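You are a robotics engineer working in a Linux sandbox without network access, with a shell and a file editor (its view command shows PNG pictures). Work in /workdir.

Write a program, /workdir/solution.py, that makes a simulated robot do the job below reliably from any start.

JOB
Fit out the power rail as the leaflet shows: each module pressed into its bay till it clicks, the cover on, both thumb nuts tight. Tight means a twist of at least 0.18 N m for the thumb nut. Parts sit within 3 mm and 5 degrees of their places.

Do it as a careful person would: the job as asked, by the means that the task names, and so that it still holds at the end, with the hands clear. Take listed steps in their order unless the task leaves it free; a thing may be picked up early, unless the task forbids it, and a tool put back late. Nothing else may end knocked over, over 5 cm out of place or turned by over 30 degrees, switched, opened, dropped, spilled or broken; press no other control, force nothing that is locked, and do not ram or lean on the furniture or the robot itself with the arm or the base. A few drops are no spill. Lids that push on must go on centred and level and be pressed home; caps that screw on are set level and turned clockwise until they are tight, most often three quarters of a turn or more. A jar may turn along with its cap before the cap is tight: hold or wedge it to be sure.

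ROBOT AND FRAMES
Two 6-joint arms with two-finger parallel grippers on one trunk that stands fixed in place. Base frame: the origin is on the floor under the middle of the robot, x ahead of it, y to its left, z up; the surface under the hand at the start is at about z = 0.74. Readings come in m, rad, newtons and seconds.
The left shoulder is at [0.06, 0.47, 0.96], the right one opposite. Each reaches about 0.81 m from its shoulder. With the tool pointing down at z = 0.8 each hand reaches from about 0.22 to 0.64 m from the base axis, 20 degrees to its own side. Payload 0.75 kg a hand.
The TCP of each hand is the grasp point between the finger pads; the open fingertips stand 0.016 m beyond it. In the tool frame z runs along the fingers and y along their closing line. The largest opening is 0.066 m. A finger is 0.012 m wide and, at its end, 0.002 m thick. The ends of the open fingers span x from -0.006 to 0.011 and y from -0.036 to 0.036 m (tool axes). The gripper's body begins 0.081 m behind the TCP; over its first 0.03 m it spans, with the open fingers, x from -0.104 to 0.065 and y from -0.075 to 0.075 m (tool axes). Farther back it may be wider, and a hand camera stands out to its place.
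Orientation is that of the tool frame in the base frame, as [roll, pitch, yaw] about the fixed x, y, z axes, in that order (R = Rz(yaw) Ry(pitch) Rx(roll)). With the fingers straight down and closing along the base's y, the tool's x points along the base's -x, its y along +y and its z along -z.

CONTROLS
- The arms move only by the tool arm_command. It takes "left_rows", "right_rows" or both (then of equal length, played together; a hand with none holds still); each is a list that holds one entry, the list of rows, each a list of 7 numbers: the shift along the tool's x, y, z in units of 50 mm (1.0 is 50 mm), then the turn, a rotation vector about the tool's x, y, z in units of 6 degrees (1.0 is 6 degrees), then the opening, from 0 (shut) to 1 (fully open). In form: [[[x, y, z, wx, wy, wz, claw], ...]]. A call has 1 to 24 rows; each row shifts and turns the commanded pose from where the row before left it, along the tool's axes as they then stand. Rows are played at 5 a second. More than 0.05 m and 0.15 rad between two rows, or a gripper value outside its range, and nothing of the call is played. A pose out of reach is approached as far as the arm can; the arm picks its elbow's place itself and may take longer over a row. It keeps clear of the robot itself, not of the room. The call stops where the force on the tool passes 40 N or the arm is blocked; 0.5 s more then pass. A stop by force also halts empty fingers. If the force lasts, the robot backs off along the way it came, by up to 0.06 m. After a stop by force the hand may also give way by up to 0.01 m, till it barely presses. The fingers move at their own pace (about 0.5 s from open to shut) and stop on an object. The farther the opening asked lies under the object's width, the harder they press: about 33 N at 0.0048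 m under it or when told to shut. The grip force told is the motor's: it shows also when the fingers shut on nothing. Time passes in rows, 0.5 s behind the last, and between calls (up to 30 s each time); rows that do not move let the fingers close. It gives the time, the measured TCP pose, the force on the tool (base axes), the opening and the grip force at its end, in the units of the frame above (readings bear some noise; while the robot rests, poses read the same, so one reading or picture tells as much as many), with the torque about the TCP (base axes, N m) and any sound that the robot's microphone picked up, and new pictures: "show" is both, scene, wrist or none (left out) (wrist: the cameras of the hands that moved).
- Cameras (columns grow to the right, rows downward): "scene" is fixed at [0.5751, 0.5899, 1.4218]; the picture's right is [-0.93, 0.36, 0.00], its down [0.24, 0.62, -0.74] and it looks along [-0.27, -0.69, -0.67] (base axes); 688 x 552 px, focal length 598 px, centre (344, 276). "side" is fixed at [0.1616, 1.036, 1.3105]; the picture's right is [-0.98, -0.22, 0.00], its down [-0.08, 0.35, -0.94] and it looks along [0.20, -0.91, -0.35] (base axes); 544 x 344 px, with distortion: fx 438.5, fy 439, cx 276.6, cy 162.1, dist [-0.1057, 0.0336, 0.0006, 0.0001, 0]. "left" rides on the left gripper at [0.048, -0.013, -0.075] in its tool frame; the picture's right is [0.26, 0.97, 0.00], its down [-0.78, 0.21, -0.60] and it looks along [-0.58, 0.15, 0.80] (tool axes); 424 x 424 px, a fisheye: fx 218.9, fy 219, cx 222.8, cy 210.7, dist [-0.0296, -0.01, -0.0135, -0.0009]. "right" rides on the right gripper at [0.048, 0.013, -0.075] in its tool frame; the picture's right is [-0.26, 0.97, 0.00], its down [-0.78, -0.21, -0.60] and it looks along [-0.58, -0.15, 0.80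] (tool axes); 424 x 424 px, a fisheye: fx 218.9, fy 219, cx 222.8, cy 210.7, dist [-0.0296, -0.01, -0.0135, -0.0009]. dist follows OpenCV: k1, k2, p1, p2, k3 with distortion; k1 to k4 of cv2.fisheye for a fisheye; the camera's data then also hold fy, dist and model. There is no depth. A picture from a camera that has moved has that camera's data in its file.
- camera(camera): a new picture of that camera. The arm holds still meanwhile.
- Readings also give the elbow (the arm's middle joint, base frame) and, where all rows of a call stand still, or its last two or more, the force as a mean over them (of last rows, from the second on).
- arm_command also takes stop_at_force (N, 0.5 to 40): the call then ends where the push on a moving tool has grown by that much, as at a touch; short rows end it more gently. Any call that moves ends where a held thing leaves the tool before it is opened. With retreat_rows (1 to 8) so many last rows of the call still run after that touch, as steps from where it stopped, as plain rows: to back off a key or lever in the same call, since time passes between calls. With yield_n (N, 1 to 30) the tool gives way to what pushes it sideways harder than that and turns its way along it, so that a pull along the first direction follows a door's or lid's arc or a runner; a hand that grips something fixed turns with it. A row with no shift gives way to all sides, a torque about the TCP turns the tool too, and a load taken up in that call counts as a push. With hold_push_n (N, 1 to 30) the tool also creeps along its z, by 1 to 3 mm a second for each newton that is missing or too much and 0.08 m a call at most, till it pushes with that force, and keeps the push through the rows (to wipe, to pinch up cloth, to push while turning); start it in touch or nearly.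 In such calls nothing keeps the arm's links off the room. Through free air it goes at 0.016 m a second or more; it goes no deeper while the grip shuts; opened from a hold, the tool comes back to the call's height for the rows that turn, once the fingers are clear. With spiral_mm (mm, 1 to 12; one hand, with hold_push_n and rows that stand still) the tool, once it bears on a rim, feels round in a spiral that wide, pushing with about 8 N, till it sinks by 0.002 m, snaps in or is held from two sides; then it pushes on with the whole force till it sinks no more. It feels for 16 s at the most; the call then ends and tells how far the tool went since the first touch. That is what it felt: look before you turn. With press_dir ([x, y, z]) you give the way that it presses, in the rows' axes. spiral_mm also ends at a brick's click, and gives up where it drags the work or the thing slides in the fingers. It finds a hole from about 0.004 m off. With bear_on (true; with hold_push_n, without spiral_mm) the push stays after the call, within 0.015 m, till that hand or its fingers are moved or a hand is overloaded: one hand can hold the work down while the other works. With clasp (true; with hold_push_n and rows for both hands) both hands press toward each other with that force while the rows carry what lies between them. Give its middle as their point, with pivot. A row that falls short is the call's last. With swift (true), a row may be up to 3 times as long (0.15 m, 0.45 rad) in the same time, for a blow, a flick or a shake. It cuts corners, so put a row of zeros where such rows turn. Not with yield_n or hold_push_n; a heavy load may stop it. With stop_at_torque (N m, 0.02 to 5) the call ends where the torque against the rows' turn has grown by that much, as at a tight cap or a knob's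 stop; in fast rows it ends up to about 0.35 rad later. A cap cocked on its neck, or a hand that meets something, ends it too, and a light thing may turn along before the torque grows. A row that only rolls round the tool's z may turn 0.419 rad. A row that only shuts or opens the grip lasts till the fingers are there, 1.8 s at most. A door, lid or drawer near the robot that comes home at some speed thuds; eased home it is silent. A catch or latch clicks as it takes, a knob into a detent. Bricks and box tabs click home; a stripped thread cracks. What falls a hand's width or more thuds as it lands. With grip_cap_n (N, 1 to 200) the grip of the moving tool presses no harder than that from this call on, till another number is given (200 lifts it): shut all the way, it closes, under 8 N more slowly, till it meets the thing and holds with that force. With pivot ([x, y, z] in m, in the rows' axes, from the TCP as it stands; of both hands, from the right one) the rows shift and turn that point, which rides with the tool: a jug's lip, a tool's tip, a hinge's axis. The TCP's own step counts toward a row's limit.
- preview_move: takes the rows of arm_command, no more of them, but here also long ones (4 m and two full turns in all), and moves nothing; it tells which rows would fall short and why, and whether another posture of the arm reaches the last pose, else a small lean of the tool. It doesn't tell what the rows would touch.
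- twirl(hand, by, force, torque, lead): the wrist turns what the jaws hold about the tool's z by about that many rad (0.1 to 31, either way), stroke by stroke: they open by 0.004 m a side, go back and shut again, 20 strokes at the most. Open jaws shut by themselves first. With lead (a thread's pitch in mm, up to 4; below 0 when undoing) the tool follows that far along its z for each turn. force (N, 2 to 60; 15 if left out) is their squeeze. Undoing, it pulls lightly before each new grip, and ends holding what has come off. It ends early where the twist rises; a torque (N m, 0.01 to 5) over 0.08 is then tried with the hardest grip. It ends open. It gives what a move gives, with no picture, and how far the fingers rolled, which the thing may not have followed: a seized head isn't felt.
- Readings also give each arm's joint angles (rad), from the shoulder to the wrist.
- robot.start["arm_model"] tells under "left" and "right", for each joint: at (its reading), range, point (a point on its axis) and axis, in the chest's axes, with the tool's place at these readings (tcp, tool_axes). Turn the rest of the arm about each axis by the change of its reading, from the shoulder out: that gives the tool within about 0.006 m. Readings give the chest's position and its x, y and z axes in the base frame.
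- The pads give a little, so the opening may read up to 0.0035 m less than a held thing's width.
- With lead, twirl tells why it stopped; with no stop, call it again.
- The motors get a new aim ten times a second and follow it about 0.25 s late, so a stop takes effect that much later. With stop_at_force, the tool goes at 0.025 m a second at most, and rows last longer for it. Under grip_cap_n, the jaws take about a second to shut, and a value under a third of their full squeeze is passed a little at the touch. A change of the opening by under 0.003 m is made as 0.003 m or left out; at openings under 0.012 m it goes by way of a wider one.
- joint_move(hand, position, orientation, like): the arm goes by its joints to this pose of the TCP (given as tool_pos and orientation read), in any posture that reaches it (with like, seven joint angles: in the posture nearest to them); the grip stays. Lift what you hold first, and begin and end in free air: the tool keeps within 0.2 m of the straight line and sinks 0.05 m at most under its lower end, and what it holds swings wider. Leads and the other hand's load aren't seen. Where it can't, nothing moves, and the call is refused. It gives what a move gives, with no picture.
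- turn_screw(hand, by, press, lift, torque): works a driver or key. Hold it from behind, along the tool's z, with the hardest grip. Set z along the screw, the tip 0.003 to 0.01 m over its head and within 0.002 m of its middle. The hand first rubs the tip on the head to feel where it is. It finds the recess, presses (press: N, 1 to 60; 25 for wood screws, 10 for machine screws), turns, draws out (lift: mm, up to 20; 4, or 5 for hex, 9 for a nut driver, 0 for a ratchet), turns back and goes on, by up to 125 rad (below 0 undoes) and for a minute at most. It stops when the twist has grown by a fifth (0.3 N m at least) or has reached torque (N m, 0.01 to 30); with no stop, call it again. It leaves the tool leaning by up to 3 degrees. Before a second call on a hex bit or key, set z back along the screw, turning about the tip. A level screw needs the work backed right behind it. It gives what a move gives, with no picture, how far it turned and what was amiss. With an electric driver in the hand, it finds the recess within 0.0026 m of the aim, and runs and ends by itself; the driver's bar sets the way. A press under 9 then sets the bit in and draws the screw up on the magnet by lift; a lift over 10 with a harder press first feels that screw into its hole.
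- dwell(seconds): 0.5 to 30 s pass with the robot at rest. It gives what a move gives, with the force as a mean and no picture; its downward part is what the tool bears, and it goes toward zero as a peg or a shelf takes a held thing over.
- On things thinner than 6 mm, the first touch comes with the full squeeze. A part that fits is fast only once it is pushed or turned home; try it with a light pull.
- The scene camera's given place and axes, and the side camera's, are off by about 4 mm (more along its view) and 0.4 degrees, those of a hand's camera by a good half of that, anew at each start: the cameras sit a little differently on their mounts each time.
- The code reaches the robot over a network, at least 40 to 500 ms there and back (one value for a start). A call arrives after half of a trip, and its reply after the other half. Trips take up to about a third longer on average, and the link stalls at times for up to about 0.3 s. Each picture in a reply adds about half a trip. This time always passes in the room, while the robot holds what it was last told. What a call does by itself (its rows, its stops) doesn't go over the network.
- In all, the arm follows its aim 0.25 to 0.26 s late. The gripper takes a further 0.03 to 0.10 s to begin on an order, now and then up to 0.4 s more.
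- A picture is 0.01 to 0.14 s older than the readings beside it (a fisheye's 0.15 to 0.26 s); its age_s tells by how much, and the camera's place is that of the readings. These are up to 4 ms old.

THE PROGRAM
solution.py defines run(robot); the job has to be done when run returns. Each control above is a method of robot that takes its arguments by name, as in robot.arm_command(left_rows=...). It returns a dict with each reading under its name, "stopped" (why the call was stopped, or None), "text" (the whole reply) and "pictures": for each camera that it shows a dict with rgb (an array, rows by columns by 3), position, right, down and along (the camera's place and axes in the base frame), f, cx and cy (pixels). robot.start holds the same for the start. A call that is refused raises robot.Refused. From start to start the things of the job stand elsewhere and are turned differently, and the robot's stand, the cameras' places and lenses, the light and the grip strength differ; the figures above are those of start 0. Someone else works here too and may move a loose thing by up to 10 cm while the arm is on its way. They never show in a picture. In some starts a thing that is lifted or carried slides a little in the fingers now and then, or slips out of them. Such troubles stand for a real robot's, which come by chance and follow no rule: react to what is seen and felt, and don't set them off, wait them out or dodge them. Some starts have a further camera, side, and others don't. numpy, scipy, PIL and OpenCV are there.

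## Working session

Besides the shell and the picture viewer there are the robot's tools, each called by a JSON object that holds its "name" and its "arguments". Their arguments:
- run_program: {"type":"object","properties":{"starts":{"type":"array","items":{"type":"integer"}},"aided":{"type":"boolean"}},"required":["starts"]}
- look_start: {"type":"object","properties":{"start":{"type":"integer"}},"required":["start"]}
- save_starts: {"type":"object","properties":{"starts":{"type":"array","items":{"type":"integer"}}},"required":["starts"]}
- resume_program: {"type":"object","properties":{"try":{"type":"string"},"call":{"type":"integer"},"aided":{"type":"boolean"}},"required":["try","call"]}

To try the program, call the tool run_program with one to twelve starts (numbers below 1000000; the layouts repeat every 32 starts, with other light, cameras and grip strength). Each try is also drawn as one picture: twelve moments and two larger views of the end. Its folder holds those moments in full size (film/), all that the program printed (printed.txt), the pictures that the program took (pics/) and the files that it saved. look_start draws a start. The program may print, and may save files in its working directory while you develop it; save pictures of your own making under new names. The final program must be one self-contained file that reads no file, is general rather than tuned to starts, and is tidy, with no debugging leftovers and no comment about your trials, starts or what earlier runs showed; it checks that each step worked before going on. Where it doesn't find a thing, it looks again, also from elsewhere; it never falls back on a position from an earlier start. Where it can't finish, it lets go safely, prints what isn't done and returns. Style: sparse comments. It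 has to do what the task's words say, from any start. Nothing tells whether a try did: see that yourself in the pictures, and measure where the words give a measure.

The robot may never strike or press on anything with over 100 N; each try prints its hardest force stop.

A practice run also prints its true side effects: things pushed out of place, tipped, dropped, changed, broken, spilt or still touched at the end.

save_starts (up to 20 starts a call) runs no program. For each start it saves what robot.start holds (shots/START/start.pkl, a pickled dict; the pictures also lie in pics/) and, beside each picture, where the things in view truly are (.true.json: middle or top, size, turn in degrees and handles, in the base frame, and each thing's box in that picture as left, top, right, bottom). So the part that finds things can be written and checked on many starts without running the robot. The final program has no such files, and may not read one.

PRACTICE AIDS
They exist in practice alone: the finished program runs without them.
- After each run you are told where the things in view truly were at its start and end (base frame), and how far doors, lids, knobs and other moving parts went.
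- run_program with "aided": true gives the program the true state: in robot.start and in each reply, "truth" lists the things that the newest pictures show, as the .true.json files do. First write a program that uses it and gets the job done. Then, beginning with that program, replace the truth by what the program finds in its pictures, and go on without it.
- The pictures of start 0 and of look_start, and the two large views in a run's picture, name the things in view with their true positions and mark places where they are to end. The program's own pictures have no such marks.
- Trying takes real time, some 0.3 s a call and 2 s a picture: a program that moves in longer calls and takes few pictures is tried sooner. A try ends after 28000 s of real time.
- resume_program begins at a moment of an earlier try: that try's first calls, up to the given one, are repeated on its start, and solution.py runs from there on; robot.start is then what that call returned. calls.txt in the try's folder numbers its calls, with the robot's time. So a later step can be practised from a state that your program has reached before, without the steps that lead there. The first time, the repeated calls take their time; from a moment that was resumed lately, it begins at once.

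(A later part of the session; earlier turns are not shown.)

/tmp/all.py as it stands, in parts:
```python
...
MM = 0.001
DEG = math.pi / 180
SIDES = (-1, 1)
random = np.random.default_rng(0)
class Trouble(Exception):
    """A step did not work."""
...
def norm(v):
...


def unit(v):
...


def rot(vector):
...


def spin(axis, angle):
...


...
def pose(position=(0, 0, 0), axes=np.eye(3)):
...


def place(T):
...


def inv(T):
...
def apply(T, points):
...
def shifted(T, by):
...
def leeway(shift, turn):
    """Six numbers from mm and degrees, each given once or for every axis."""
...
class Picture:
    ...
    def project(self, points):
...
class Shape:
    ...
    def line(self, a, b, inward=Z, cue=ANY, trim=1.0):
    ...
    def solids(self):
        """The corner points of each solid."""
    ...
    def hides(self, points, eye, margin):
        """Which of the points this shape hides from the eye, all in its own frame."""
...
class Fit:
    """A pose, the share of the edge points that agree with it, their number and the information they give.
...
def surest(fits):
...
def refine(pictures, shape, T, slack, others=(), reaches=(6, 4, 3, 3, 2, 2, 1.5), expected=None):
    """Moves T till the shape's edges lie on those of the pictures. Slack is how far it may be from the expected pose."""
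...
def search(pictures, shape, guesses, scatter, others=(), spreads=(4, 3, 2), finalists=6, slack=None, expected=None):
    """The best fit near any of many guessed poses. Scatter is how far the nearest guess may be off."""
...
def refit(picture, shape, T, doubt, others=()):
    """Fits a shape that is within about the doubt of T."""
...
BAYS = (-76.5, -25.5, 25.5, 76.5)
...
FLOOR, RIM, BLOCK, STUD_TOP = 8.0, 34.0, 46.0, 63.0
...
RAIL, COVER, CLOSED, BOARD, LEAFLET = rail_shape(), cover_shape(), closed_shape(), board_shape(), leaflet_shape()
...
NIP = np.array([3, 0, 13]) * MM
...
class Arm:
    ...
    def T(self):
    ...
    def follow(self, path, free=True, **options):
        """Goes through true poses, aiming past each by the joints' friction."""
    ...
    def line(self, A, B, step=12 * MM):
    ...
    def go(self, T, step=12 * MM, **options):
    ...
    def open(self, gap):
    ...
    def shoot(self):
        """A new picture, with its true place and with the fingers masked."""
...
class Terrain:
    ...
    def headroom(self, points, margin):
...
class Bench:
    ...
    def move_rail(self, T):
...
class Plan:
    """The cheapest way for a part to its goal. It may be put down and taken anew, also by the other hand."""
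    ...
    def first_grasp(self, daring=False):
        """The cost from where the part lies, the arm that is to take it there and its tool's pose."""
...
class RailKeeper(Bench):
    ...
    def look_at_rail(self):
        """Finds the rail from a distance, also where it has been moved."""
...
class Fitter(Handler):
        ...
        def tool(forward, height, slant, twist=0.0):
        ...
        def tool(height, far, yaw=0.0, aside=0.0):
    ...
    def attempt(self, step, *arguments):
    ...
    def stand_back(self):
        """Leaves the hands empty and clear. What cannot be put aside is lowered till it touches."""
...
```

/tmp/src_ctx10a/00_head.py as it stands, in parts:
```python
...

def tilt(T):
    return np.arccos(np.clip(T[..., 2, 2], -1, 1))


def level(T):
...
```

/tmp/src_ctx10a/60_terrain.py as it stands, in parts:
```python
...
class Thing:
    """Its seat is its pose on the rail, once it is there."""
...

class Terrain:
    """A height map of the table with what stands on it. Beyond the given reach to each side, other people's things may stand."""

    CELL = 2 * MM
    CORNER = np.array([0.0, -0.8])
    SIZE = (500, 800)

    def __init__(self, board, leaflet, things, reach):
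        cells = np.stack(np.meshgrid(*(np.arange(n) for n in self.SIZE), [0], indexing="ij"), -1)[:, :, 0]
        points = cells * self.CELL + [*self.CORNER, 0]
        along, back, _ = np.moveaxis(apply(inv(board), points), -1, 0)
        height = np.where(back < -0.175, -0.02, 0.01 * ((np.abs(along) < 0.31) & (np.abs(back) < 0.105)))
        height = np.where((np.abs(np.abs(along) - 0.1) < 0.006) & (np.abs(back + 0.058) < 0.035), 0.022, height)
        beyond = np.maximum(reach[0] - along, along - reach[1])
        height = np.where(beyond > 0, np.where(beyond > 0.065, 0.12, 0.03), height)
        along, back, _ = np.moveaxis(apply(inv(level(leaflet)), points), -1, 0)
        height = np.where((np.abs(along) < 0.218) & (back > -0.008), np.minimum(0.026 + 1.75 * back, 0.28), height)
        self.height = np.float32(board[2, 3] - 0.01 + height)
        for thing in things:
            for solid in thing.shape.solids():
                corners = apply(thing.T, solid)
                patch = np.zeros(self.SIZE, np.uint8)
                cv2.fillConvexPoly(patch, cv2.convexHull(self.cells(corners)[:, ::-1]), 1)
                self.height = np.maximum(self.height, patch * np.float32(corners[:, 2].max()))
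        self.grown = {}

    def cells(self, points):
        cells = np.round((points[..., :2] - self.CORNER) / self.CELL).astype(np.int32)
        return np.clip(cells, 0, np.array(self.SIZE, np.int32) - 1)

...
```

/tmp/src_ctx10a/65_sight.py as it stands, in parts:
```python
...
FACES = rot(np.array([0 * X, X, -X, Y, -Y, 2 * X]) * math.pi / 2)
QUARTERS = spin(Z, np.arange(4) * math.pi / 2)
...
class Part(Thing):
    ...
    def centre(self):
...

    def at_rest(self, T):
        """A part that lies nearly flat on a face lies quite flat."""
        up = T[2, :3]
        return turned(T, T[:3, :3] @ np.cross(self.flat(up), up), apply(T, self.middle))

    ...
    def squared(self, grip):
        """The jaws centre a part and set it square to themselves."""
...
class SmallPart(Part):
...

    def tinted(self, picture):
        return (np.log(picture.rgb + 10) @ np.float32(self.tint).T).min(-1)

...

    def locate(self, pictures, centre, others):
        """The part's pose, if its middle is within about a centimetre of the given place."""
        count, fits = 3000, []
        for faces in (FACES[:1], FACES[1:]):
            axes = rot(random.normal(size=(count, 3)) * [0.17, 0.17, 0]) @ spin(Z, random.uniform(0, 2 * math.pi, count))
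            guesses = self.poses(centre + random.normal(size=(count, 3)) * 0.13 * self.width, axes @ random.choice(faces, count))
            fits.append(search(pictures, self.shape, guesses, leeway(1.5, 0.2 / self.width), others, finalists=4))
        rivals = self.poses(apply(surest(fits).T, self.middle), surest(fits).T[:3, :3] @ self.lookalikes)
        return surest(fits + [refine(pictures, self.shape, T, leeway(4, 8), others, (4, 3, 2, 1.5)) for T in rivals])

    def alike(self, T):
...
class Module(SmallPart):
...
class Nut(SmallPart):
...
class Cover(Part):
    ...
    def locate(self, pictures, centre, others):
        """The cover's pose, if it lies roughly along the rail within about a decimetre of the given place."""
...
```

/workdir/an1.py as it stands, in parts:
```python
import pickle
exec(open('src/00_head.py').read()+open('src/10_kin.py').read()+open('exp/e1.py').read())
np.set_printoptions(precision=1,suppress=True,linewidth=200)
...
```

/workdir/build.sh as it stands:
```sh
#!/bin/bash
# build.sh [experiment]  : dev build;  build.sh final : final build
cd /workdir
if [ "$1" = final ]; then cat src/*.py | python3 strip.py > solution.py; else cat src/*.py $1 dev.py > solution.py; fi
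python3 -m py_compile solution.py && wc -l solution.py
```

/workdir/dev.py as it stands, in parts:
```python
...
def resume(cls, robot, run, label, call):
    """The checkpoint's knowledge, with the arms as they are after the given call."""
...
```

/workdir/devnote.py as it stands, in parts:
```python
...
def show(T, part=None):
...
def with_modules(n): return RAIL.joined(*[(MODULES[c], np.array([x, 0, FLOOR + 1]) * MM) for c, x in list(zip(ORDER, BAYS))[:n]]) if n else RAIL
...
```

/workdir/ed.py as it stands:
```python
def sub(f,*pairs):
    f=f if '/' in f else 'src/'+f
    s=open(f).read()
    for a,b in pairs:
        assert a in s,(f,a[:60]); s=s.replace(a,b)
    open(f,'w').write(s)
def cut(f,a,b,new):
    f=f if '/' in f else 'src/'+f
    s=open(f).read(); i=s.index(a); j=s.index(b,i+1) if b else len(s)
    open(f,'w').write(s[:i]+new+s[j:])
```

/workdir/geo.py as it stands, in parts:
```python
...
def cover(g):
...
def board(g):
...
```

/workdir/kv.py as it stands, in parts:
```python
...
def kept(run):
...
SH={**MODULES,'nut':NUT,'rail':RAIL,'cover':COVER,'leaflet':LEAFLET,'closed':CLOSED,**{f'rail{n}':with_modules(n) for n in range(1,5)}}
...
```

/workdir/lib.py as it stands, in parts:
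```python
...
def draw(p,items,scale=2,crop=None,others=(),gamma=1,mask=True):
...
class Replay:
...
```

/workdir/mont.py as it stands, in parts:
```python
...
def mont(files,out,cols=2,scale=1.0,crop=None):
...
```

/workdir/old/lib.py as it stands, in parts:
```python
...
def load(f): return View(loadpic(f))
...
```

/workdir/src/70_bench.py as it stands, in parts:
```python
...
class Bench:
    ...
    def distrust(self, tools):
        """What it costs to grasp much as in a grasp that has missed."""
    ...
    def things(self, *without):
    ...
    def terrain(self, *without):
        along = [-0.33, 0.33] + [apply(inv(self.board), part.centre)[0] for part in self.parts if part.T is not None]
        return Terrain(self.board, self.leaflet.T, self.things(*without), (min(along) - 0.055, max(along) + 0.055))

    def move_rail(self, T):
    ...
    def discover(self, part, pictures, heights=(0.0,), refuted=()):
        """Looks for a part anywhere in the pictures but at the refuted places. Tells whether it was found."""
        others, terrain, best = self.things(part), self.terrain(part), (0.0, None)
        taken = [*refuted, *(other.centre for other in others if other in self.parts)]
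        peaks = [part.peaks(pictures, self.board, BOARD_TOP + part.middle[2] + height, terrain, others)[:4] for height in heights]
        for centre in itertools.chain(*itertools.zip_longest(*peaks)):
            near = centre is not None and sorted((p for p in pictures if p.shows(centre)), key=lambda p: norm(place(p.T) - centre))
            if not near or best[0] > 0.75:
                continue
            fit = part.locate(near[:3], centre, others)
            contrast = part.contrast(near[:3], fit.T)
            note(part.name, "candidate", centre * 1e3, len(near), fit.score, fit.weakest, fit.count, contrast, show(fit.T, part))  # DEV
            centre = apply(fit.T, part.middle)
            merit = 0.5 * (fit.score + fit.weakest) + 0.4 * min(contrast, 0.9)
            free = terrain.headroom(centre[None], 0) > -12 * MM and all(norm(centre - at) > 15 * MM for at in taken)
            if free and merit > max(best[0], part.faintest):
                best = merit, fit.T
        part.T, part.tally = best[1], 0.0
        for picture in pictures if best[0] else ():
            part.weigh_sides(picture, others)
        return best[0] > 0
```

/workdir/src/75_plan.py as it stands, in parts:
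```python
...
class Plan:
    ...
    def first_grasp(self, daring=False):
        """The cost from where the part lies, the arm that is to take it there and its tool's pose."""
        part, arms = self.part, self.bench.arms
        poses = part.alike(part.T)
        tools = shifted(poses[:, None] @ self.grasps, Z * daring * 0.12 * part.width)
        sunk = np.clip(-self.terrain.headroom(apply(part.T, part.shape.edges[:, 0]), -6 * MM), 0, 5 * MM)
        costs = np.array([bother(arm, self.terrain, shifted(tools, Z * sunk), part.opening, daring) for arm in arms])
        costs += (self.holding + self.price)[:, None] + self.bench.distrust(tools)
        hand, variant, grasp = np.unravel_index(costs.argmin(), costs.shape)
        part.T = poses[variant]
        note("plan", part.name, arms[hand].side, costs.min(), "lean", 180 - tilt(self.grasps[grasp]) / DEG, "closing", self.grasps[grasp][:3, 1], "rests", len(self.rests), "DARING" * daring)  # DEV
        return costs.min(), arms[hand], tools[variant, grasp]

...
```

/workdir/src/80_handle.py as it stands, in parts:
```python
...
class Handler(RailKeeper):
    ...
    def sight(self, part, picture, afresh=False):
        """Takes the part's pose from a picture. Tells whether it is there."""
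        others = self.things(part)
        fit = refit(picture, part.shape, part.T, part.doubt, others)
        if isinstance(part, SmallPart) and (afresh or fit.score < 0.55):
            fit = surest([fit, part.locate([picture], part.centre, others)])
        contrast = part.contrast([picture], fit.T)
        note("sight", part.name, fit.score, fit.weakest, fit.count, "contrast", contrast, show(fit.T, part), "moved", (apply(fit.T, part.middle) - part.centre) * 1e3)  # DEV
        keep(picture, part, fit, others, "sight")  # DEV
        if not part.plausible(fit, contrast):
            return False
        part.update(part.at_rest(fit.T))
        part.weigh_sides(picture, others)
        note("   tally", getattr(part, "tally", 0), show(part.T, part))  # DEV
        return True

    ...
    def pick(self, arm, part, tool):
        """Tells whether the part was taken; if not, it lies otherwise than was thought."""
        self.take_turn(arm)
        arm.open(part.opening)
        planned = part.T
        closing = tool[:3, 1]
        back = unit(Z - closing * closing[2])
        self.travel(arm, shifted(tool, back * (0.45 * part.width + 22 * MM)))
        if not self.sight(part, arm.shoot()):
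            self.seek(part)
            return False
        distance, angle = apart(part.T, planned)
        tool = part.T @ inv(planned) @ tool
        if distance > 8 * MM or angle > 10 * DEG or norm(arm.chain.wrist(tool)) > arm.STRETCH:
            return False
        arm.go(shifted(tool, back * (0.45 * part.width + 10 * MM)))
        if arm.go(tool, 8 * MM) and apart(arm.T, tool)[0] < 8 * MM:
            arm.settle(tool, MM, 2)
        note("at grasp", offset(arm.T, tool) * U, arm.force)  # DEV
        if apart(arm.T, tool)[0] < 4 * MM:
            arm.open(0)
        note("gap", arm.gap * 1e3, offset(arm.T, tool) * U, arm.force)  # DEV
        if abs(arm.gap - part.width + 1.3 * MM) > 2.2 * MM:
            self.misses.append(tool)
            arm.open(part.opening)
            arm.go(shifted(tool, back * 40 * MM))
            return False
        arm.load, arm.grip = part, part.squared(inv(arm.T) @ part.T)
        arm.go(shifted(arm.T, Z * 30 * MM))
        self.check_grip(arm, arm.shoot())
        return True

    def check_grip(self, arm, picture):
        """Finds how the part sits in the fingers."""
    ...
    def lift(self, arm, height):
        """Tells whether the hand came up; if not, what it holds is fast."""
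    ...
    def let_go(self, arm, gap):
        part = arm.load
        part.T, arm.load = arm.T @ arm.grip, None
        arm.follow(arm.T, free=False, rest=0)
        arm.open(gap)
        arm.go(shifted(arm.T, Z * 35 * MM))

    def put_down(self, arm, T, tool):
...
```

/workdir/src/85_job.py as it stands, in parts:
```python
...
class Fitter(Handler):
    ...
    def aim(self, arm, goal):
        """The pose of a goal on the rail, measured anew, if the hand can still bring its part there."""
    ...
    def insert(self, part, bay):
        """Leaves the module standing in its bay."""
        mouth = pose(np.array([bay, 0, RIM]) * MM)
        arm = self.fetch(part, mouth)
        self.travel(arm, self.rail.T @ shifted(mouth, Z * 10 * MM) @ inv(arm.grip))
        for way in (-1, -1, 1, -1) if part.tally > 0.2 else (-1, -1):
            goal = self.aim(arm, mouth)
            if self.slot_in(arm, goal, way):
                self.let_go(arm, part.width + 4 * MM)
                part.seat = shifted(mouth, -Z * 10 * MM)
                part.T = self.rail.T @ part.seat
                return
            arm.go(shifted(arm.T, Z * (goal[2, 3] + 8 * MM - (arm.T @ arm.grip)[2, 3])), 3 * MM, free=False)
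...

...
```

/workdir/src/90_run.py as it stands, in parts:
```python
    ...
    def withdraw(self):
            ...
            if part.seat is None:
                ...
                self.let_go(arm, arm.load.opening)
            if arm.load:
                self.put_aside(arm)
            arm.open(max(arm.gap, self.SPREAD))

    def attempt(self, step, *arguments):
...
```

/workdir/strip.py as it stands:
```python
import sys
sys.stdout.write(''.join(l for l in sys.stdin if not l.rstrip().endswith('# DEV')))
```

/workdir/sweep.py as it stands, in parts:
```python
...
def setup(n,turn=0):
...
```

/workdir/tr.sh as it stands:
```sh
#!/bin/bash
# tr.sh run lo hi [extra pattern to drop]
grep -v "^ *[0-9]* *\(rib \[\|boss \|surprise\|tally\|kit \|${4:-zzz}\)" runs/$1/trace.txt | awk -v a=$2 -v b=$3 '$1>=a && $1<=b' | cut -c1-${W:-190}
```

```bash
cd /workdir && cp -r src /tmp/src_ctx11a && python3 - <<'EOF'
from ed import *
sub('65_sight.py',
("""    def at_rest(self, T):""","""    def can_lie(self, T, terrain):
        return True

    def holds(self, tools):
        \"\"\"Whether the fingers at these poses in the part's frame are well on its sides.\"\"\"
        touch = apply(tools, NIP + Y * (self.width / 2 - 2.5 * MM))
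        return self.shape.hides(touch, touch + 1e-5, -2 * MM)

    def at_rest(self, T):"""),
("""    def tinted(self, picture):""","""    def can_lie(self, T, terrain):
        \"\"\"Whether it neither floats nor is sunk in other things.\"\"\"
        corners = np.vstack(self.shape.solids())
        inner = self.middle + 0.75 * (corners - self.middle)
        return (terrain.headroom(apply(T, inner), -4 * MM) > -3 * MM) & (terrain.headroom(apply(T, corners), 8 * MM) < 12 * MM)

    def tinted(self, picture):"""),
("""    def locate(self, pictures, centre, others):
        \"\"\"The part's pose, if its middle is within about a centimetre of the given place.\"\"\"
        count, fits = 3000, []
        for faces in (FACES[:1], FACES[1:]):
            axes = rot(random.normal(size=(count, 3)) * [0.17, 0.17, 0]) @ spin(Z, random.uniform(0, 2 * math.pi, count))
            guesses = self.poses(centre + random.normal(size=(count, 3)) * 0.13 * self.width, axes @ random.choice(faces, count))
            fits.append(search(pictures, self.shape, guesses, leeway(1.5, 0.2 / self.width), others, finalists=4))
        rivals = self.poses(apply(surest(fits).T, self.middle), surest(fits).T[:3, :3] @ self.lookalikes)
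        return surest(fits + [refine(pictures, self.shape, T, leeway(4, 8), others, (4, 3, 2, 1.5)) for T in rivals])
""","""    def locate(self, pictures, centre, others, terrain):
        \"\"\"The part's pose, if its middle is within about a centimetre of the given place. In a bay it may lie tipped.\"\"\"
        count, rail, fits = 3000, others[0].T, []
        loose = rot(random.normal(size=(count, 3)) * [0.17, 0.17, 0]) @ spin(Z, random.uniform(0, 2 * math.pi, count))
        families = [loose, loose @ random.choice(FACES[1:], count)]
        if (np.abs(apply(inv(rail), centre)[:2]) < np.array([110, 30]) * MM).all():
            tipped = rot(random.choice([X, Y], count) * random.uniform(-1, 1, (count, 1)))
            families.append(rail[:3, :3] @ tipped @ random.choice(QUARTERS, count))
        for axes in families:
            guesses = self.poses(centre + random.normal(size=(count, 3)) * 0.13 * self.width, axes)
            fits.append(search(pictures, self.shape, guesses, leeway(1.5, 0.2 / self.width), others, finalists=4))
        rivals = self.poses(apply(surest(fits).T, self.middle), surest(fits).T[:3, :3] @ self.lookalikes)
        fits += [refine(pictures, self.shape, T, leeway(4, 8), others, (4, 3, 2, 1.5)) for T in rivals]
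        return surest([fit if self.can_lie(fit.T, terrain) else Fit(fit.T) for fit in fits])
"""),
("""    def locate(self, pictures, centre, others):
        \"\"\"The cover's""","""    def locate(self, pictures, centre, others, terrain):
        \"\"\"The cover's"""))
sub('70_bench.py',("part.locate(near[:3], centre, others)","part.locate(near[:3], centre, others, terrain)"),
("""            free = terrain.headroom(centre[None], 0) > -12 * MM and all(norm(centre - at) > 15 * MM for at in taken)
            if free and merit > max(best[0], part.faintest):""","""            if fit.count and all(norm(centre - at) > 15 * MM for at in taken) and merit > max(best[0], part.faintest):"""))
sub('80_handle.py',("""        others = self.things(part)
        fit = refit(picture, part.shape, part.T, part.doubt, others)
        if isinstance(part, SmallPart) and (afresh or fit.score < 0.55):
            fit = surest([fit, part.locate([picture], part.centre, others)])
""","""        others, terrain = self.things(part), self.terrain(part)
        fit = refit(picture, part.shape, part.T, part.doubt, others)
        fit = fit if part.can_lie(fit.T, terrain) else Fit(part.T)
        if isinstance(part, SmallPart) and (afresh or fit.score < 0.55):
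            fit = surest([fit, part.locate([picture], part.centre, others, terrain)])
"""),
("""        if abs(arm.gap - part.width + 1.3 * MM) > 2.2 * MM:
            self.misses.append(tool)
            arm.open(part.opening)
            arm.go(shifted(tool, back * 40 * MM))
            return False
        arm.load, arm.grip = part, part.squared(inv(arm.T) @ part.T)
        arm.go(shifted(arm.T, Z * 30 * MM))
        self.check_grip(arm, arm.shoot())
        return True
""","""        if abs(arm.gap - part.width + 1.3 * MM) < 2.2 * MM:
            arm.load, arm.grip = part, part.squared(inv(arm.T) @ part.T)
            if self.lift(arm, 30 * MM):
                self.check_grip(arm, arm.shoot())
                return True
        self.misses.append(tool)
        self.let_go(arm, part.opening)
        return False
"""),
("""        part = arm.load
        part.T, arm.load = arm.T @ arm.grip, None
        arm.follow(arm.T, free=False, rest=0)
""","""        if arm.load:
            arm.load.T, arm.load = arm.T @ arm.grip, None
        arm.follow(arm.T, free=False, rest=0)
"""))
sub('75_plan.py',("""        tools = shifted(poses[:, None] @ self.grasps, Z * daring * 0.12 * part.width)
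        sunk""","""        tools = poses[:, None] @ self.grasps
        if daring:
            aside = unit(np.cross(Z, tools[..., :3, 1]) + 1e-9)
            shifts = itertools.product((0, -0.2, 0.2), (0.08, 0.14, 0.2))
            tools = np.concatenate([shifted(tools, (aside * out + Z * up) * part.width) for out, up in shifts])
            poses = np.tile(poses, (9, 1, 1))
        sunk"""),
("""        costs += (self.holding + self.price)[:, None] + self.bench.distrust(tools)
""","""        costs += (self.holding + self.price)[:, None] + self.bench.distrust(tools)
        if daring:
            costs += np.where(part.holds(inv(poses)[:, None] @ tools), 0, np.inf)
"""))
sub('85_job.py',("""            goal = self.aim(arm, mouth)
            if self.slot_in""","""            goal = self.aim(arm, mouth)
            if not part.holds(inv(arm.grip)):
                raise Trouble(f"the {part.name} has slid in the fingers")
            if self.slot_in"""))
EOF
grep -n "locate(" *.py | grep -v solution | cut -c1-80; cat exp/n7.py; cat surv.py
```

```text
def run(robot):
    f = resume(Fitter, robot, '025_start65', 'survey', 49)
    red = [p for p in f.parts if p.name == 'red module'][0]
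    red.T = red.poses(np.array([.546, -.392, .762]), FACES[5])
    f.find(red)
    f.drag(red)
    f.attempt(f.fit_module, 'red', BAYS[0])
    nut = [p for p in f.parts if isinstance(p, Nut) and p.T[1, 3] < 0][0]
    f.find(nut)
    f.drag(nut)
    f.drag(nut)
    f.find(f.cover)
    f.drag(f.cover)
    f.stand_back()
"""surv.py runs... : replays the survey and compares with the layouts' truth"""
from lib import *
import lib
lines=[]; lib.note=lambda *a:lines.append(' '.join(map(fmt,a)))
for run in sys.argv[1:]:
    run=os.path.basename(run); lines.clear(); b=Fitter(Replay(run)); t0=time.time()
    try: b.survey()
    except (End,Trouble) as e: print(run,'ended',repr(e)); continue
    th=truth(int(run.split('start')[1])); out=[]
    for p in b.parts:
        if p.T is None: out.append(p.name[:3]+' NONE'); continue
        c=[t for t in th if t['name'].split()[0]==p.name.split()[0]]
        d=min(norm(np.array(t['centre'])-p.centre) for t in c); out.append(f'{p.name[:3]} {d*1e3:.0f}/{tilt(p.T)/DEG:.0f}')
    print(run,*out,f'{time.time()-t0:.0f}s',sep='  ')
    if len(sys.argv)==2: print(*[l for l in lines if 'rib' not in l and 'boss' not in l and 'surp' not in l],sep='\n')
```

```bash
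cd /workdir && python3 - <<'EOF'
from ed import *
cut('60_terrain.py','class Terrain:','        for thing in things:','''class Terrain:
    """A height map of the table with what stands on it."""

    CELL = 2 * MM
    CORNER = np.array([0.0, -0.8])
    SIZE = (500, 800)
    GRID = np.stack(np.meshgrid(*(np.arange(n) for n in SIZE), [0], indexing="ij"), -1)[:, :, 0] * CELL + [*CORNER, 0]

    def __init__(self, board, things):
        self.table = board[2, 3] - 0.01
        along, back, _ = np.moveaxis(apply(inv(board), self.GRID), -1, 0)
        height = np.where(back < -0.175, -0.02, 0.01 * ((np.abs(along) < 0.31) & (np.abs(back) < 0.105)))
        height = np.where((np.abs(np.abs(along) - 0.1) < 0.006) & (np.abs(back + 0.058) < 0.035), 0.022, height)
        self.along, self.height = along, np.float32(self.table + height)
''')
sub('60_terrain.py',("""    def cells(self, points):""","""    def fence(self, leaflet, left, right):
        \"\"\"Adds the leaflet, and room at both ends for other people's things.\"\"\"
        beyond = np.maximum(left - self.along, self.along - right)
        height = np.where(beyond > 0, np.where(beyond > 0.065, 0.12, 0.03), -np.inf)
        along, back, _ = np.moveaxis(apply(inv(level(leaflet)), self.GRID), -1, 0)
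        height = np.where((np.abs(along) < 0.218) & (back > -0.008), np.minimum(0.026 + 1.75 * back, 0.28), height)
        self.height = np.maximum(self.height, np.float32(self.table + height))
        return self

    def cells(self, points):"""))
sub('70_bench.py',("""        return Terrain(self.board, self.leaflet.T, self.things(*without), (min(along) - 0.055, max(along) + 0.055))
""","""        return Terrain(self.board, self.things(*without)).fence(self.leaflet.T, min(along) - 0.055, max(along) + 0.055)

    def ground(self, part):
        \"\"\"What a part may lie on.\"\"\"
        return Terrain(self.board, self.things(part, self.leaflet))
"""),
("part.locate(near[:3], centre, others, terrain)","part.locate(near[:3], centre, others, ground, self.rail.T)"),
("""        others, terrain, best = self.things(part), self.terrain(part), (0.0, None)
""","""        others, terrain, ground, best = self.things(part), self.terrain(part), self.ground(part), (0.0, None)
"""))
sub('65_sight.py',("def locate(self, pictures, centre, others, terrain):","def locate(self, pictures, centre, others, ground, rail):"),
("count, rail, fits = 3000, others[0].T, []","count, fits = 3000, []"),("self.can_lie(fit.T, terrain)","self.can_lie(fit.T, ground)"),
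("def can_lie(self, T, terrain):","def can_lie(self, T, ground):"),
("return (terrain.headroom(apply(T, inner), -4 * MM) > -3 * MM) & (terrain.headroom(apply(T, corners), 8 * MM) < 12 * MM)",
 "return ground.headroom(apply(T, inner), -4 * MM) > -4 * MM and ground.headroom(apply(T, corners), 8 * MM) < 12 * MM"))
sub('80_handle.py',("others, terrain = self.things(part), self.terrain(part)\n        fit = refit","others, ground = self.things(part), self.ground(part)\n        fit = refit"),
("part.can_lie(fit.T, terrain)","part.can_lie(fit.T, ground)"),("part.centre, others, terrain)","part.centre, others, ground, self.rail.T)"),
("""        closing = tool[:3, 1]
        back = unit(Z - closing * closing[2])
""","""        back = way_out(tool)
"""),
("""        arm.open(gap)
        arm.go(shifted(arm.T, Z * 35 * MM))
""","""        arm.open(gap)
        arm.go(shifted(arm.T, way_out(arm.T) * 35 * MM))
"""))
sub('00_head.py',("""def tilt(T):""","""def way_out(tool):
    \"\"\"The most upward direction that is square to the closing line.\"\"\"
    return unit(Z - tool[:3, 1] * tool[2, 1])


def tilt(T):"""))
EOF
cat > t.py <<'EOF'
# replays 'sight' on kept pictures; compares with what was accepted then
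from kv import *
import lib
lib.note=lambda *a:None
run=sys.argv[1]; calls=[int(a) for a in sys.argv[2:]]
b=Fitter(Replay(run)); d=pickle.load(open(f'runs/{run}/ck_survey.pkl','rb')); b.board=d['board']; b.leaflet=Thing('leaflet',LEAFLET,d['things'][2]['T'])
prev=None
for k in kept(run):
    if k['tag']!='sight' or k['kind']=='cover': continue
    if calls and k['call'] not in calls: continue
    n,R=k['others'][0]; b.rail=Thing('rail',SH[n],R); b.cover.T=None; b.parts=[]
    for m,T in k['others'][1:]:
        if m=='cover': b.cover.T=T
        elif m!='leaflet': p=Nut() if m=='nut' else Module(m); p.T=T; b.parts.append(p)
    p=Nut() if k['kind']=='nut' else Module(k['kind']); p.T=k['T']; b.parts.append(p)
    if not calls:
        if k['score']>.48 and not p.can_lie(k['T'],b.ground(p)): print(run,k['call'],k['kind'],round(k['score'],2),show(k['T'],p),'rejected')
        continue
    if prev is not None: p.T=prev
    lib.note=print0=lambda *a:print(k['call'],' '.join(map(fmt,a))) if a[0]=='sight' else None
    ok=b.sight(p,k['pic'],prev is None); prev=p.T; print(ok)
EOF
python3 t.py 031_start55 229 233 238 243; python3 t.py 028_start66 166 172 178; for r in runs/03[01]* runs/02[78]*; do python3 t.py $(basename $r); done
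```

```text
229 sight white module 0.73 0.69 88.38 contrast 0.56 (555.3 -9.1 795.1 tilt 47.3 yaw 89.4) moved [5.32 -6.07 3.59]
True
233 sight white module 0.75 0.68 85.83 contrast 0.53 (557.3 -8.6 796.1 tilt 47.4 yaw -89.9) moved [1.98 0.51 1.04]
True
238 sight white module 0.74 0.68 82.65 contrast 0.51 (556.2 -8.4 794.6 tilt 49.3 yaw -89.2) moved [-1.18 0.25 -1.46]
True
243 sight white module 0.77 0.73 84.65 contrast 0.42 (557.2 -9.1 795.0 tilt 46.9 yaw -89.9) moved [1.02 -0.67 0.40]
True
166 sight white module 0.73 0.71 87.04 contrast 0.56 (554.7 46.6 794.8 tilt 46.9 yaw -89.1) moved [6.17 -0.63 6.70]
True
172 sight white module 0.69 0.67 95.50 contrast 0.58 (554.1 46.1 795.2 tilt 45.8 yaw -90.1) moved [-0.64 -0.55 0.37]
True
178 sight white module 0.66 0.66 85.58 contrast 0.60 (553.7 46.4 794.8 tilt 45.0 yaw -90.5) moved [-0.38 0.31 -0.32]
True
031_start55 229 white 0.51 (550.0 -3.1 791.5 tilt 33.7 yaw -80.4) rejected
031_start55 243 white 0.49 (548.9 46.1 815.6 tilt 95.4 yaw -92.1) rejected
031_start55 247 white 0.69 (555.5 56.2 811.5 tilt 171.4 yaw 0.4) rejected
031_start55 252 white 0.58 (552.0 47.0 810.2 tilt 170.6 yaw 0.7) rejected
031_start55 256 white 0.68 (548.7 34.9 793.4 tilt 90.7 yaw 78.2) rejected
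031_start55 263 white 0.84 (557.2 42.3 783.9 tilt 2.1 yaw 90.1) rejected
031_start55 266 white 0.88 (557.4 42.1 783.9 tilt 2.1 yaw 90.0) rejected
031_start55 286 white 0.68 (534.4 56.6 784.0 tilt 4.1 yaw 90.5) rejected
031_start55 306 white 0.85 (510.6 70.8 784.0 tilt 4.1 yaw 92.3) rejected
031_start55 324 white 0.77 (496.2 83.2 784.0 tilt 2.6 yaw 92.3) rejected
031_start55 343 white 0.79 (475.2 103.0 784.5 tilt 4.2 yaw 92.8) rejected
031_start55 363 white 0.78 (450.6 124.8 783.6 tilt 4.9 yaw 94.9) rejected
031_start55 367 white 0.83 (452.1 123.7 783.9 tilt 2.2 yaw 94.7) rejected
027_start71 159 white 0.59 (526.4 -485.3 781.6 tilt 168.2 yaw -178.3) rejected
027_start71 162 white 0.58 (536.3 -495.1 780.6 tilt 159.0 yaw 90.7) rejected
027_start71 167 white 0.53 (535.2 -484.0 779.5 tilt 166.9 yaw -89.3) rejected
027_start71 177 white 0.49 (531.4 -482.9 756.2 tilt 88.4 yaw -89.5) rejected
027_start71 180 white 0.52 (533.2 -477.7 743.5 tilt 160.6 yaw -176.9) rejected
027_start71 188 white 0.49 (538.9 -481.1 737.3 tilt 102.5 yaw 59.6) rejected
027_start76 113 white 0.52 (342.0 -384.4 749.0 tilt 166.5 yaw 178.9) rejected
027_start76 116 white 0.53 (340.7 -385.2 748.6 tilt 164.7 yaw -1.9) rejected
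028_start66 219 white 0.55 (579.8 30.4 752.6 tilt 90.6 yaw 0.3) rejected
028_start72 413 nut 0.51 (401.1 -140.3 761.3 tilt 74.9 yaw -36.5) rejected
028_start72 760 nut 0.59 (366.4 59.6 746.9 tilt 87.5 yaw -179.0) rejected
028_start91 367 nut 0.55 (417.9 -232.9 746.3 tilt 89.6 yaw 2.1) rejected
028_start91 383 nut 0.68 (416.5 -24.1 734.8 tilt 70.2 yaw -176.9) rejected
028_start91 405 nut 0.59 (415.5 -30.7 739.6 tilt 72.7 yaw -175.3) rejected
028_start91 438 nut 0.7 (495.3 -545.8 767.6 tilt 9.2 yaw 71.0) rejected
028_start91 441 nut 0.64 (479.0 -541.2 765.8 tilt 15.3 yaw 4.1) rejected
028_start91 444 nut 0.68 (477.9 -537.9 765.3 tilt 15.2 yaw -143.0) rejected
028_start91 769 nut 0.53 (545.9 -451.4 777.4 tilt 89.4 yaw -2.1) rejected
028_start91 811 nut 0.62 (560.7 -453.5 745.6 tilt 122.1 yaw -0.9) rejected
028_start91 834 nut 0.61 (487.2 -452.1 743.1 tilt 117.0 yaw -175.0) rejected
028_start91 882 nut 0.61 (538.1 -453.5 746.4 tilt 119.8 yaw -178.2) rejected
028_start91 913 nut 0.61 (489.2 -452.5 743.6 tilt 116.4 yaw -179.4) rejected
028_start91 931 nut 0.48 (435.9 -236.9 745.1 tilt 94.9 yaw -0.0) rejected
028_start91 939 nut 0.53 (435.2 -228.0 750.4 tilt 53.0 yaw -162.0) rejected
028_start91 946 nut 0.53 (440.4 -229.4 753.9 tilt 48.2 yaw 99.6) rejected
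028_start91 953 nut 0.55 (435.4 -229.8 754.1 tilt 48.4 yaw -31.9) rejected
028_start91 965 nut 0.53 (454.4 -41.1 741.9 tilt 71.7 yaw 178.2) rejected
```

```bash
cd /workdir && python3 - <<'EOF'
from kv import *
ims=[]
for run,calls in (('028_start72',(413,760)),('028_start91',(367,383,946)),('027_start71',(159,177)),('027_start76',(113,))):
  ks=kept(run)
  for c in calls:
    k=[k for k in ks if k['call']==c][0]; p=k['pic']; u,v=p.project(apply(k['T'],np.array([0,0,.01])))
    im=cv2.resize(draw(p,[(SH[k['kind']],k['T'])],3,crop=(u,v,55),mask=False,gamma=.8),(300,300))
    cv2.putText(im,f"{run[9:]}/{c} {k['score']:.2f}",(2,im.shape[0]-6),0,.5,(255,255,255),1); ims.append(im)
mont(ims,'v/a.png',4)
EOF
```

```text
(no output)
```

View /workdir/v/a.png

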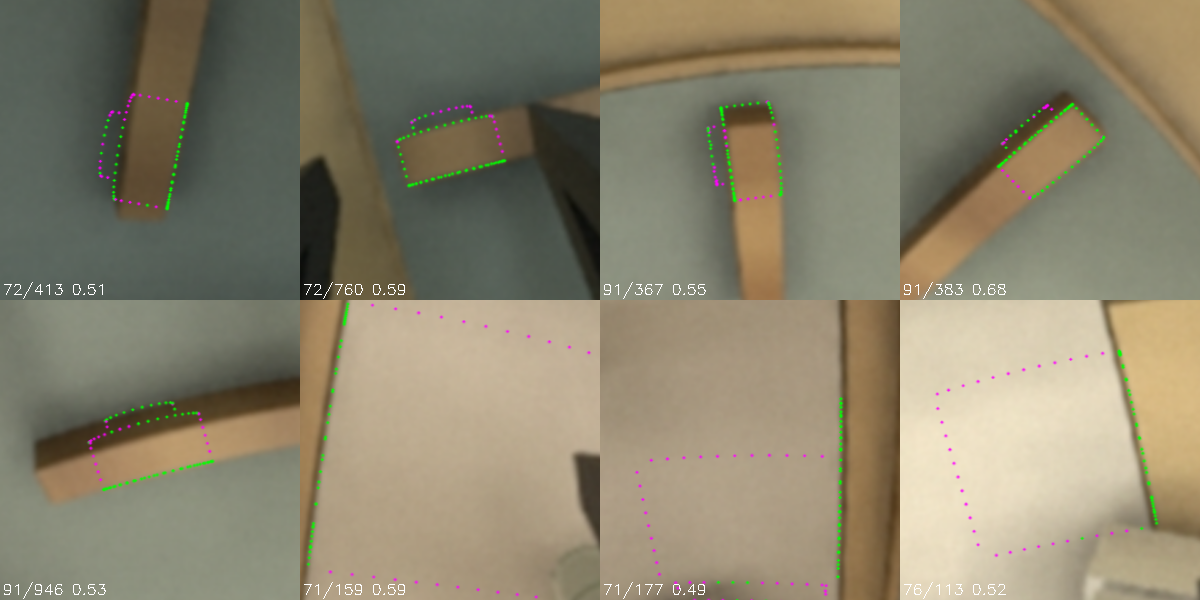

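```bash
cd /workdir && python3 - <<'EOF'
from ed import *
sub('65_sight.py',("families.append(rail[:3, :3] @ tipped @ random.choice(QUARTERS, count))",
"families += [rail[:3, :3] @ tipped @ random.choice(faces, count) @ random.choice(QUARTERS, count) for faces in (FACES[:1], FACES[1:])]"))
cut('65_sight.py',"        count, fits = 3000, []","        rivals = ",'''        count, fits = 3000, []
        rests = [rot(random.normal(size=(count, 3)) * [0.17, 0.17, 0]) @ spin(Z, random.uniform(0, 2 * math.pi, count))]
        if (np.abs(apply(inv(rail), centre)[:2]) < np.array([110, 30]) * MM).all():
            tipped = rot(random.choice([X, Y], count) * random.uniform(-1, 1, (count, 1)))
            rests.append(rail[:3, :3] @ tipped @ random.choice(QUARTERS, count))
        for axes, faces in itertools.product(rests, (FACES[:1], FACES[1:])):
            guesses = self.poses(centre + random.normal(size=(count, 3)) * 0.13 * self.width, axes @ random.choice(faces, count))
            fits.append(search(pictures, self.shape, guesses, leeway(1.5, 0.2 / self.width), others, finalists=4))
''')
EOF
cat > exp/t1.py <<'EOF'


def run(robot):
    f = resume(Fitter, robot, '031_start55', 'done2', 222)
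    white = [p for p in f.parts if p.name == 'white module'][0]
    white.seat = pose(np.array([BAYS[2], 0, 24]) * MM)
    f.move_rail(f.rail.T)
    f.look_at_rail()
    f.attempt(f.fit_module, 'white', BAYS[2])
    f.stand_back()
EOF
./build.sh exp/t1.py; sed -n 220,226p runs/031_start55/calls.txt | cut -c1-100
```

```text
2382 solution.py
220 418.7 s camera
221 420.6 s arm_command
222 422.6 s arm_command
223 423.9 s arm_command
224 427.5 s arm_command
225 431.0 s arm_command
226 431.1 s camera
```

{"name": "resume_program", "arguments": {"try": "031_start55", "call": 222}}

```text
start 55: the program ran to its end; ended at 587 s after 86 calls; force stops 0; side effects: none; picture: runs/032_start55/film.png
truly, at the start (base frame, m): rail cover middle [0.435, 0.015, 0.766], turned -90.0 degrees; red switch module middle [0.563, -0.281, 0.773], turned 138.0 degrees; white mains module middle [0.478, 0.203, 0.773], turned -174.0 degrees; white mains module middle [0.466, -0.314, 0.769], turned 24.0 degrees; blue charging module middle [0.538, 0.34, 0.77], turned -138.0 degrees; thumb nut middle [0.402, 0.243, 0.758], turned 90.0 degrees; thumb nut middle [0.414, -0.155, 0.758], turned -178.0 degrees; power rail board middle [0.493, 0.015, 0.751], turned -90.0 degrees; power rail middle [0.553, 0.015, 0.781], turned -90.0 degrees; filler cap middle [0.408, -0.392, 0.748], turned 90.0 degrees; gauge cap middle [0.483, -0.392, 0.766], turned 90.0 degrees
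truly, at the end (base frame, m): rail cover middle [0.435, 0.015, 0.766], turned -90.0 degrees; red switch module middle [0.554, 0.092, 0.782], turned -90.0 degrees; white mains module middle [0.554, 0.042, 0.782], turned -90.0 degrees; white mains module middle [0.554, -0.01, 0.782], turned -90.0 degrees; blue charging module middle [0.539, 0.341, 0.77], turned -138.0 degrees; thumb nut middle [0.402, 0.243, 0.758], turned 90.0 degrees; thumb nut middle [0.414, -0.155, 0.758], turned -178.0 degrees; purple cutting middle [0.394, -0.472, 0.794], turned 170.0 degrees; filler cap middle [0.408, -0.392, 0.748], turned 90.0 degrees; green cutting middle [0.46, -0.472, 0.794], turned 90.0 degrees; gauge cap middle [0.483, -0.392, 0.766], turned 90.0 degrees; purple cutting middle [0.526, -0.472, 0.794], turned -110.0 degrees; cutting block middle [0.493, -0.472, 0.75], turned -90.0 degrees; green cutting middle [0.592, -0.472, 0.794], turned -30.0 degrees; propagator deck middle [0.388, -0.712, 0.753], turned -90.0 degrees; plant dome middle [0.583, -0.592, 0.786], turned 90.0 degrees
Trying again, as the white module slipped out.
calls 86 pictures 14 real 178 in calls 165 cpu 13 clock 586.8
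```

```bash
cd /workdir; W=150 ./tr.sh 032_start55 0 999 "   step\|   start\|rail 0\|push "
```

```text
 225 rail from afar 0.77 0.60 442.06 [1.11 0.02 -0.45 -0.67 -0.60 -0.17]
 228 sight white module 0.75 0.72 88.35 contrast 0.57 (555.7 -8.5 794.9 tilt 47.4 yaw -90.1) moved [-3.15 0.74 -1.98]
 228 plan white module left inf lean 180.00 closing [0.00 1.00 0.00] rests 2101 
 228 plan white module left inf lean 180.00 closing [0.00 1.00 0.00] rests 2101 DARING
 228 fingertips right 0.38 130.00 35.00
 228 DRAG white module [555.7 -8.45 821.9] [-35.0 0.00 0.00] [0.72 0.71 0.84 1.00 0.74 0.51 0.42 0.50 0.66 0.87 0.72 0.69]
 231    dragged [-29.4 -0.19 4.77 0.53 -0.99 -0.33] [5.40 4.20 12.8]
 235 sight white module 0.63 0.59 62.78 contrast 0.56 (536.2 -6.4 800.2 tilt 169.6 yaw 179.4) moved [9.87 2.27 5.32]
 235 plan white module right 7.62 lean 140.00 closing [1.00 -0.00 0.00] rests 2101 
 238 sight white module 0.69 0.64 86.56 contrast 0.50 (553.2 -6.5 794.1 tilt 36.9 yaw -88.6) moved [17.0 -0.16 -6.11]
 238 plan white module left inf lean 70.00 closing [0.00 1.00 0.00] rests 820 
 238 plan white module left 5.04 lean 30.00 closing [-0.00 -1.00 0.00] rests 820 DARING
 242 sight white module 0.66 0.52 86.89 contrast 0.63 (555.5 -8.3 796.4 tilt 38.8 yaw -87.8) moved [2.30 -1.76 2.22]
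 244 at grasp [0.03 -0.43 -0.61 -0.02 0.32 -0.23] [-5.90 5.30 2.20]
 245 gap 42.30 [0.43 -0.74 -0.31 0.08 0.24 -0.21] [-8.37 7.54 3.14]
 246   STOP stopped in row 7 (left hand): the held thing left the tool; the commanded pose is now the measured one
 246 TROUBLE the white module slipped out
 247    lift [0.52 1.14 44.3 -0.06 -0.40 0.41] [0.70 0.10 -3.20]
 251 rail from afar 0.68 0.62 408.26 [-1.16 0.10 0.35 -0.27 -0.40 0.18]
 254 sight white module 0.74 0.66 92.42 contrast 0.55 (554.4 -8.7 795.8 tilt 42.7 yaw 90.4) moved [-7.03 -1.48 -16.3]
 254 plan white module left inf lean 70.00 closing [0.00 1.00 0.00] rests 820 
 254 plan white module right 6.74 lean 30.00 closing [-1.00 0.00 0.00] rests 820 DARING
 257 sight white module 0.72 0.70 87.40 contrast -0.19 (555.4 -9.5 794.9 tilt 42.3 yaw -90.4) moved [1.03 -0.77 -0.89]
 261 at grasp [0.29 0.73 3.29 0.40 -0.64 -0.48] [-8.00 -9.30 8.50]
 262 gap 44.10 [0.58 0.74 2.29 0.11 -0.57 -0.21] [-4.89 -6.61 6.83]
 263    lift [-1.39 0.27 23.5 -0.26 0.32 0.05] [5.50 7.80 -5.30]
 264 grip 0.72 0.72 84.99 [-1.12 -0.52 1.23 -0.15 -0.84 -0.42] [-0.18 -0.04 0.06 0.06 -0.24 0.03] gap 44.10
 264 next inf 3.31
 266 put down (461.5 -203.8 772.0 tilt 0.2 yaw -105.0) [-0.63 1.09 1.71 0.19 -0.24 0.10] [-7.70 -3.50 8.10]
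 269 plan white module right 0.59 lean 60.00 closing [-1.00 0.00 0.00] rests 820 
 272 sight white module 0.74 0.65 94.51 contrast 0.10 (461.9 -202.4 774.5 tilt 0.6 yaw -104.5) moved [0.36 1.43 2.52]
 274 at grasp [0.89 0.29 -0.10 -0.20 0.01 -0.11] [-2.80 -3.40 3.40]
 275 gap 43.80 [1.18 1.19 0.00 -0.09 -0.13 -0.09] [-1.45 -2.23 2.19]
 276    lift [-0.69 -0.35 27.8 -0.37 0.22 -0.04] [3.00 3.80 -5.30]
 277 grip 0.64 0.70 39.00 [0.61 0.46 -0.90 -0.01 0.02 0.08] [0.58 -0.80 -0.28 -0.08 1.51 -0.03] gap 43.80
 277 next 0.09 3.31
 279 grip 0.69 0.69 40.00 [0.24 0.14 -0.35 0.05 0.28 -0.07] [-1.70 -1.03 1.94 -0.14 -0.52 0.01] gap 43.80
 287    end [-0.69 -3.79 -7.66 -0.13 -0.36 0.14] [-11.8 -12.0 7.60]
 288 grip 0.71 0.62 33.00 [0.11 -0.49 2.31 0.07 -1.43 -0.20] [-3.12 -0.15 0.63 0.00 -7.31 -0.02] gap 43.80
 288    corners [-9.64 -8.61 -9.19 -8.17]
 291 fingertips right 0.38 130.00 35.00
 293 in bay 0.60 96.15 [0.25 -0.32 18.9 2.61 2.42 -0.17]
 302   TEXT heard: snap
 306    lift [-0.13 -0.77 39.0 -0.26 0.01 -0.16] [-0.30 0.30 -3.00]
```

```bash
cd /workdir && cat > t.py <<'EOF'
from sweep import *
b=setup(23); b.parts=[p for p in b.parts if p.name[:3] in('blu','thu')]
def case(bay,axis,ang,nfit):
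    b.rail.shape=with_modules(nfit)
    p=Module('white'); A=b.rail.T[:3,:3]@spin(axis,ang*DEG)
    p.T=p.poses(apply(b.rail.T,np.array([BAYS[bay],0,45])*MM),A); b.parts.append(p)
    plan=Plan(b,p,b.rail.T@pose(np.array([BAYS[bay],0,RIM])*MM)); T=p.T
    c0=plan.first_grasp()[0]; c,arm,tool=plan.first_grasp(True); b.parts.pop()
    g=inv(T)@tool
    return f'{c0:.1f}/{c:.1f} {arm.side[0]} L{180-tilt(tool)/DEG:.0f} c{"xyz"[np.abs(g[:3,1]).argmax()]} {fmt(apply(g,NIP)*1e3)}'
for bay in (2,1):
  for axis,n in ((X,'x'),(Y,'y')):
    print(bay,n,*[f'{a}: '+case(bay,axis,a,bay) for a in (47,-47,38)],sep=' | ')
EOF
python3 t.py
```

```text
2 | x | 47: inf/6.4 r L57 cx [-0.00 7.28 33.7] | -47: inf/inf l L133 cy [14.0 -2.63 30.5] | 38: inf/3.9 r L60 cy [-12.1 5.54 39.5]
2 | y | 47: 3.6/3.5 r L47 cy [-4.61 0.00 35.3] | -47: 6.5/5.2 r L53 cy [8.78 -0.00 35.3] | 38: 3.6/3.6 r L48 cy [-2.91 0.00 33.9]
1 | x | 47: inf/6.2 l L47 cx [-0.00 6.58 33.6] | -47: inf/13.2 l L23 cx [0.00 -6.99 27.8] | 38: inf/1.7 l L60 cy [-5.94 5.54 39.5]
1 | y | 47: 4.7/4.6 l L43 cy [-8.72 -0.00 34.6] | -47: 3.3/3.2 l L47 cy [4.61 -0.00 35.3] | 38: 5.4/5.1 l L32 cy [-5.55 0.00 30.9]
```

```bash
cd /workdir && python3 - <<'EOF'
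from ed import *
cut('65_sight.py','    def holds(self, tools):','    def at_rest(','''    def holds(self, tools, margin=2 * MM):
        """Whether the fingers at these poses in the part's frame are on its sides, with a margin all round."""
        touches = apply(tools, NIP + np.outer(SIDES, Y) * (self.width / 2 - margin - 0.5 * MM))
        return self.shape.hides(touches, touches + 1e-5, -margin).all(-1)

''')
cut('75_plan.py','''        if daring:
            aside''','        sunk =','''        if daring:
            aside = unit(np.cross(Z, tools[..., :3, 1]) + 1e-9)
            shifts = [out * aside + up * np.cross(tools[..., :3, 1], aside)
                      for out in np.linspace(-0.3, 0.3, 5) for up in (0.04, 0.12, 0.2)]
            tools = np.concatenate([shifted(tools, shift * part.width) for shift in shifts])
            poses = np.tile(poses, (len(shifts), 1, 1))
''')
sub('75_plan.py',("""        if daring:
            costs += np.where(part.holds(inv(poses)[:, None] @ tools), 0, np.inf)
""","""        for margin, penalty in ((2 * MM, np.inf), (4 * MM, 1.0)) if daring else ():
            costs += np.where(part.holds(inv(poses)[:, None] @ tools, margin), 0, penalty)
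"""))
EOF
python3 t.py; time python3 sweep.py 5 7 31
```

```text
2 | x | 47: inf/6.4 r L57 cx [0.00 11.9 28.8] | -47: inf/inf l L133 cy [27.5 0.00 29.8] | 38: inf/6.4 r L58 cx [0.00 12.2 30.7]
2 | y | 47: 3.6/3.6 r L47 cy [-1.32 0.00 32.2] | -47: 6.5/4.9 r L53 cy [11.8 -0.00 32.0] | 38: 3.6/3.6 r L48 cy [-1.80 0.00 32.5]
1 | x | 47: inf/6.2 l L47 cx [0.00 11.2 28.7] | -47: inf/8.4 l L23 cx [-0.00 -9.40 23.9] | 38: inf/4.5 l L68 cx [0.00 12.9 31.0]
1 | y | 47: 4.7/4.5 l L53 cy [-11.8 -0.00 32.0] | -47: 3.3/3.3 l L47 cy [1.32 -0.00 32.2] | 38: 5.4/5.0 l L32 cy [-7.99 0.00 26.7]
 5 x0.571 y-0.105 n6 | r0.8 | l3.9 r0.4 | r0.0 | l3.8 r0.8 | N38 DARE l8.8 l0.1 | N0 r0.0
 7 x0.553 y-0.135 n6 | r0.1 | l3.3 r0.0 | r0.0 | l3.1 r0.1 | N0 DARE linf FAIL | N0 r0.0
31 x0.503 y-0.035 n6 | r0.4 | l0.1 | r0.0 | r0.5 | N0 DARE linf FAIL | N14 r1.0
real	0m17.551s
user	0m16.327s
sys	0m1.372s
```

```bash
cd /workdir && ./build.sh exp/whole.py && cp -r src /tmp/src_ctx11b
```

```text
2374 solution.py
```

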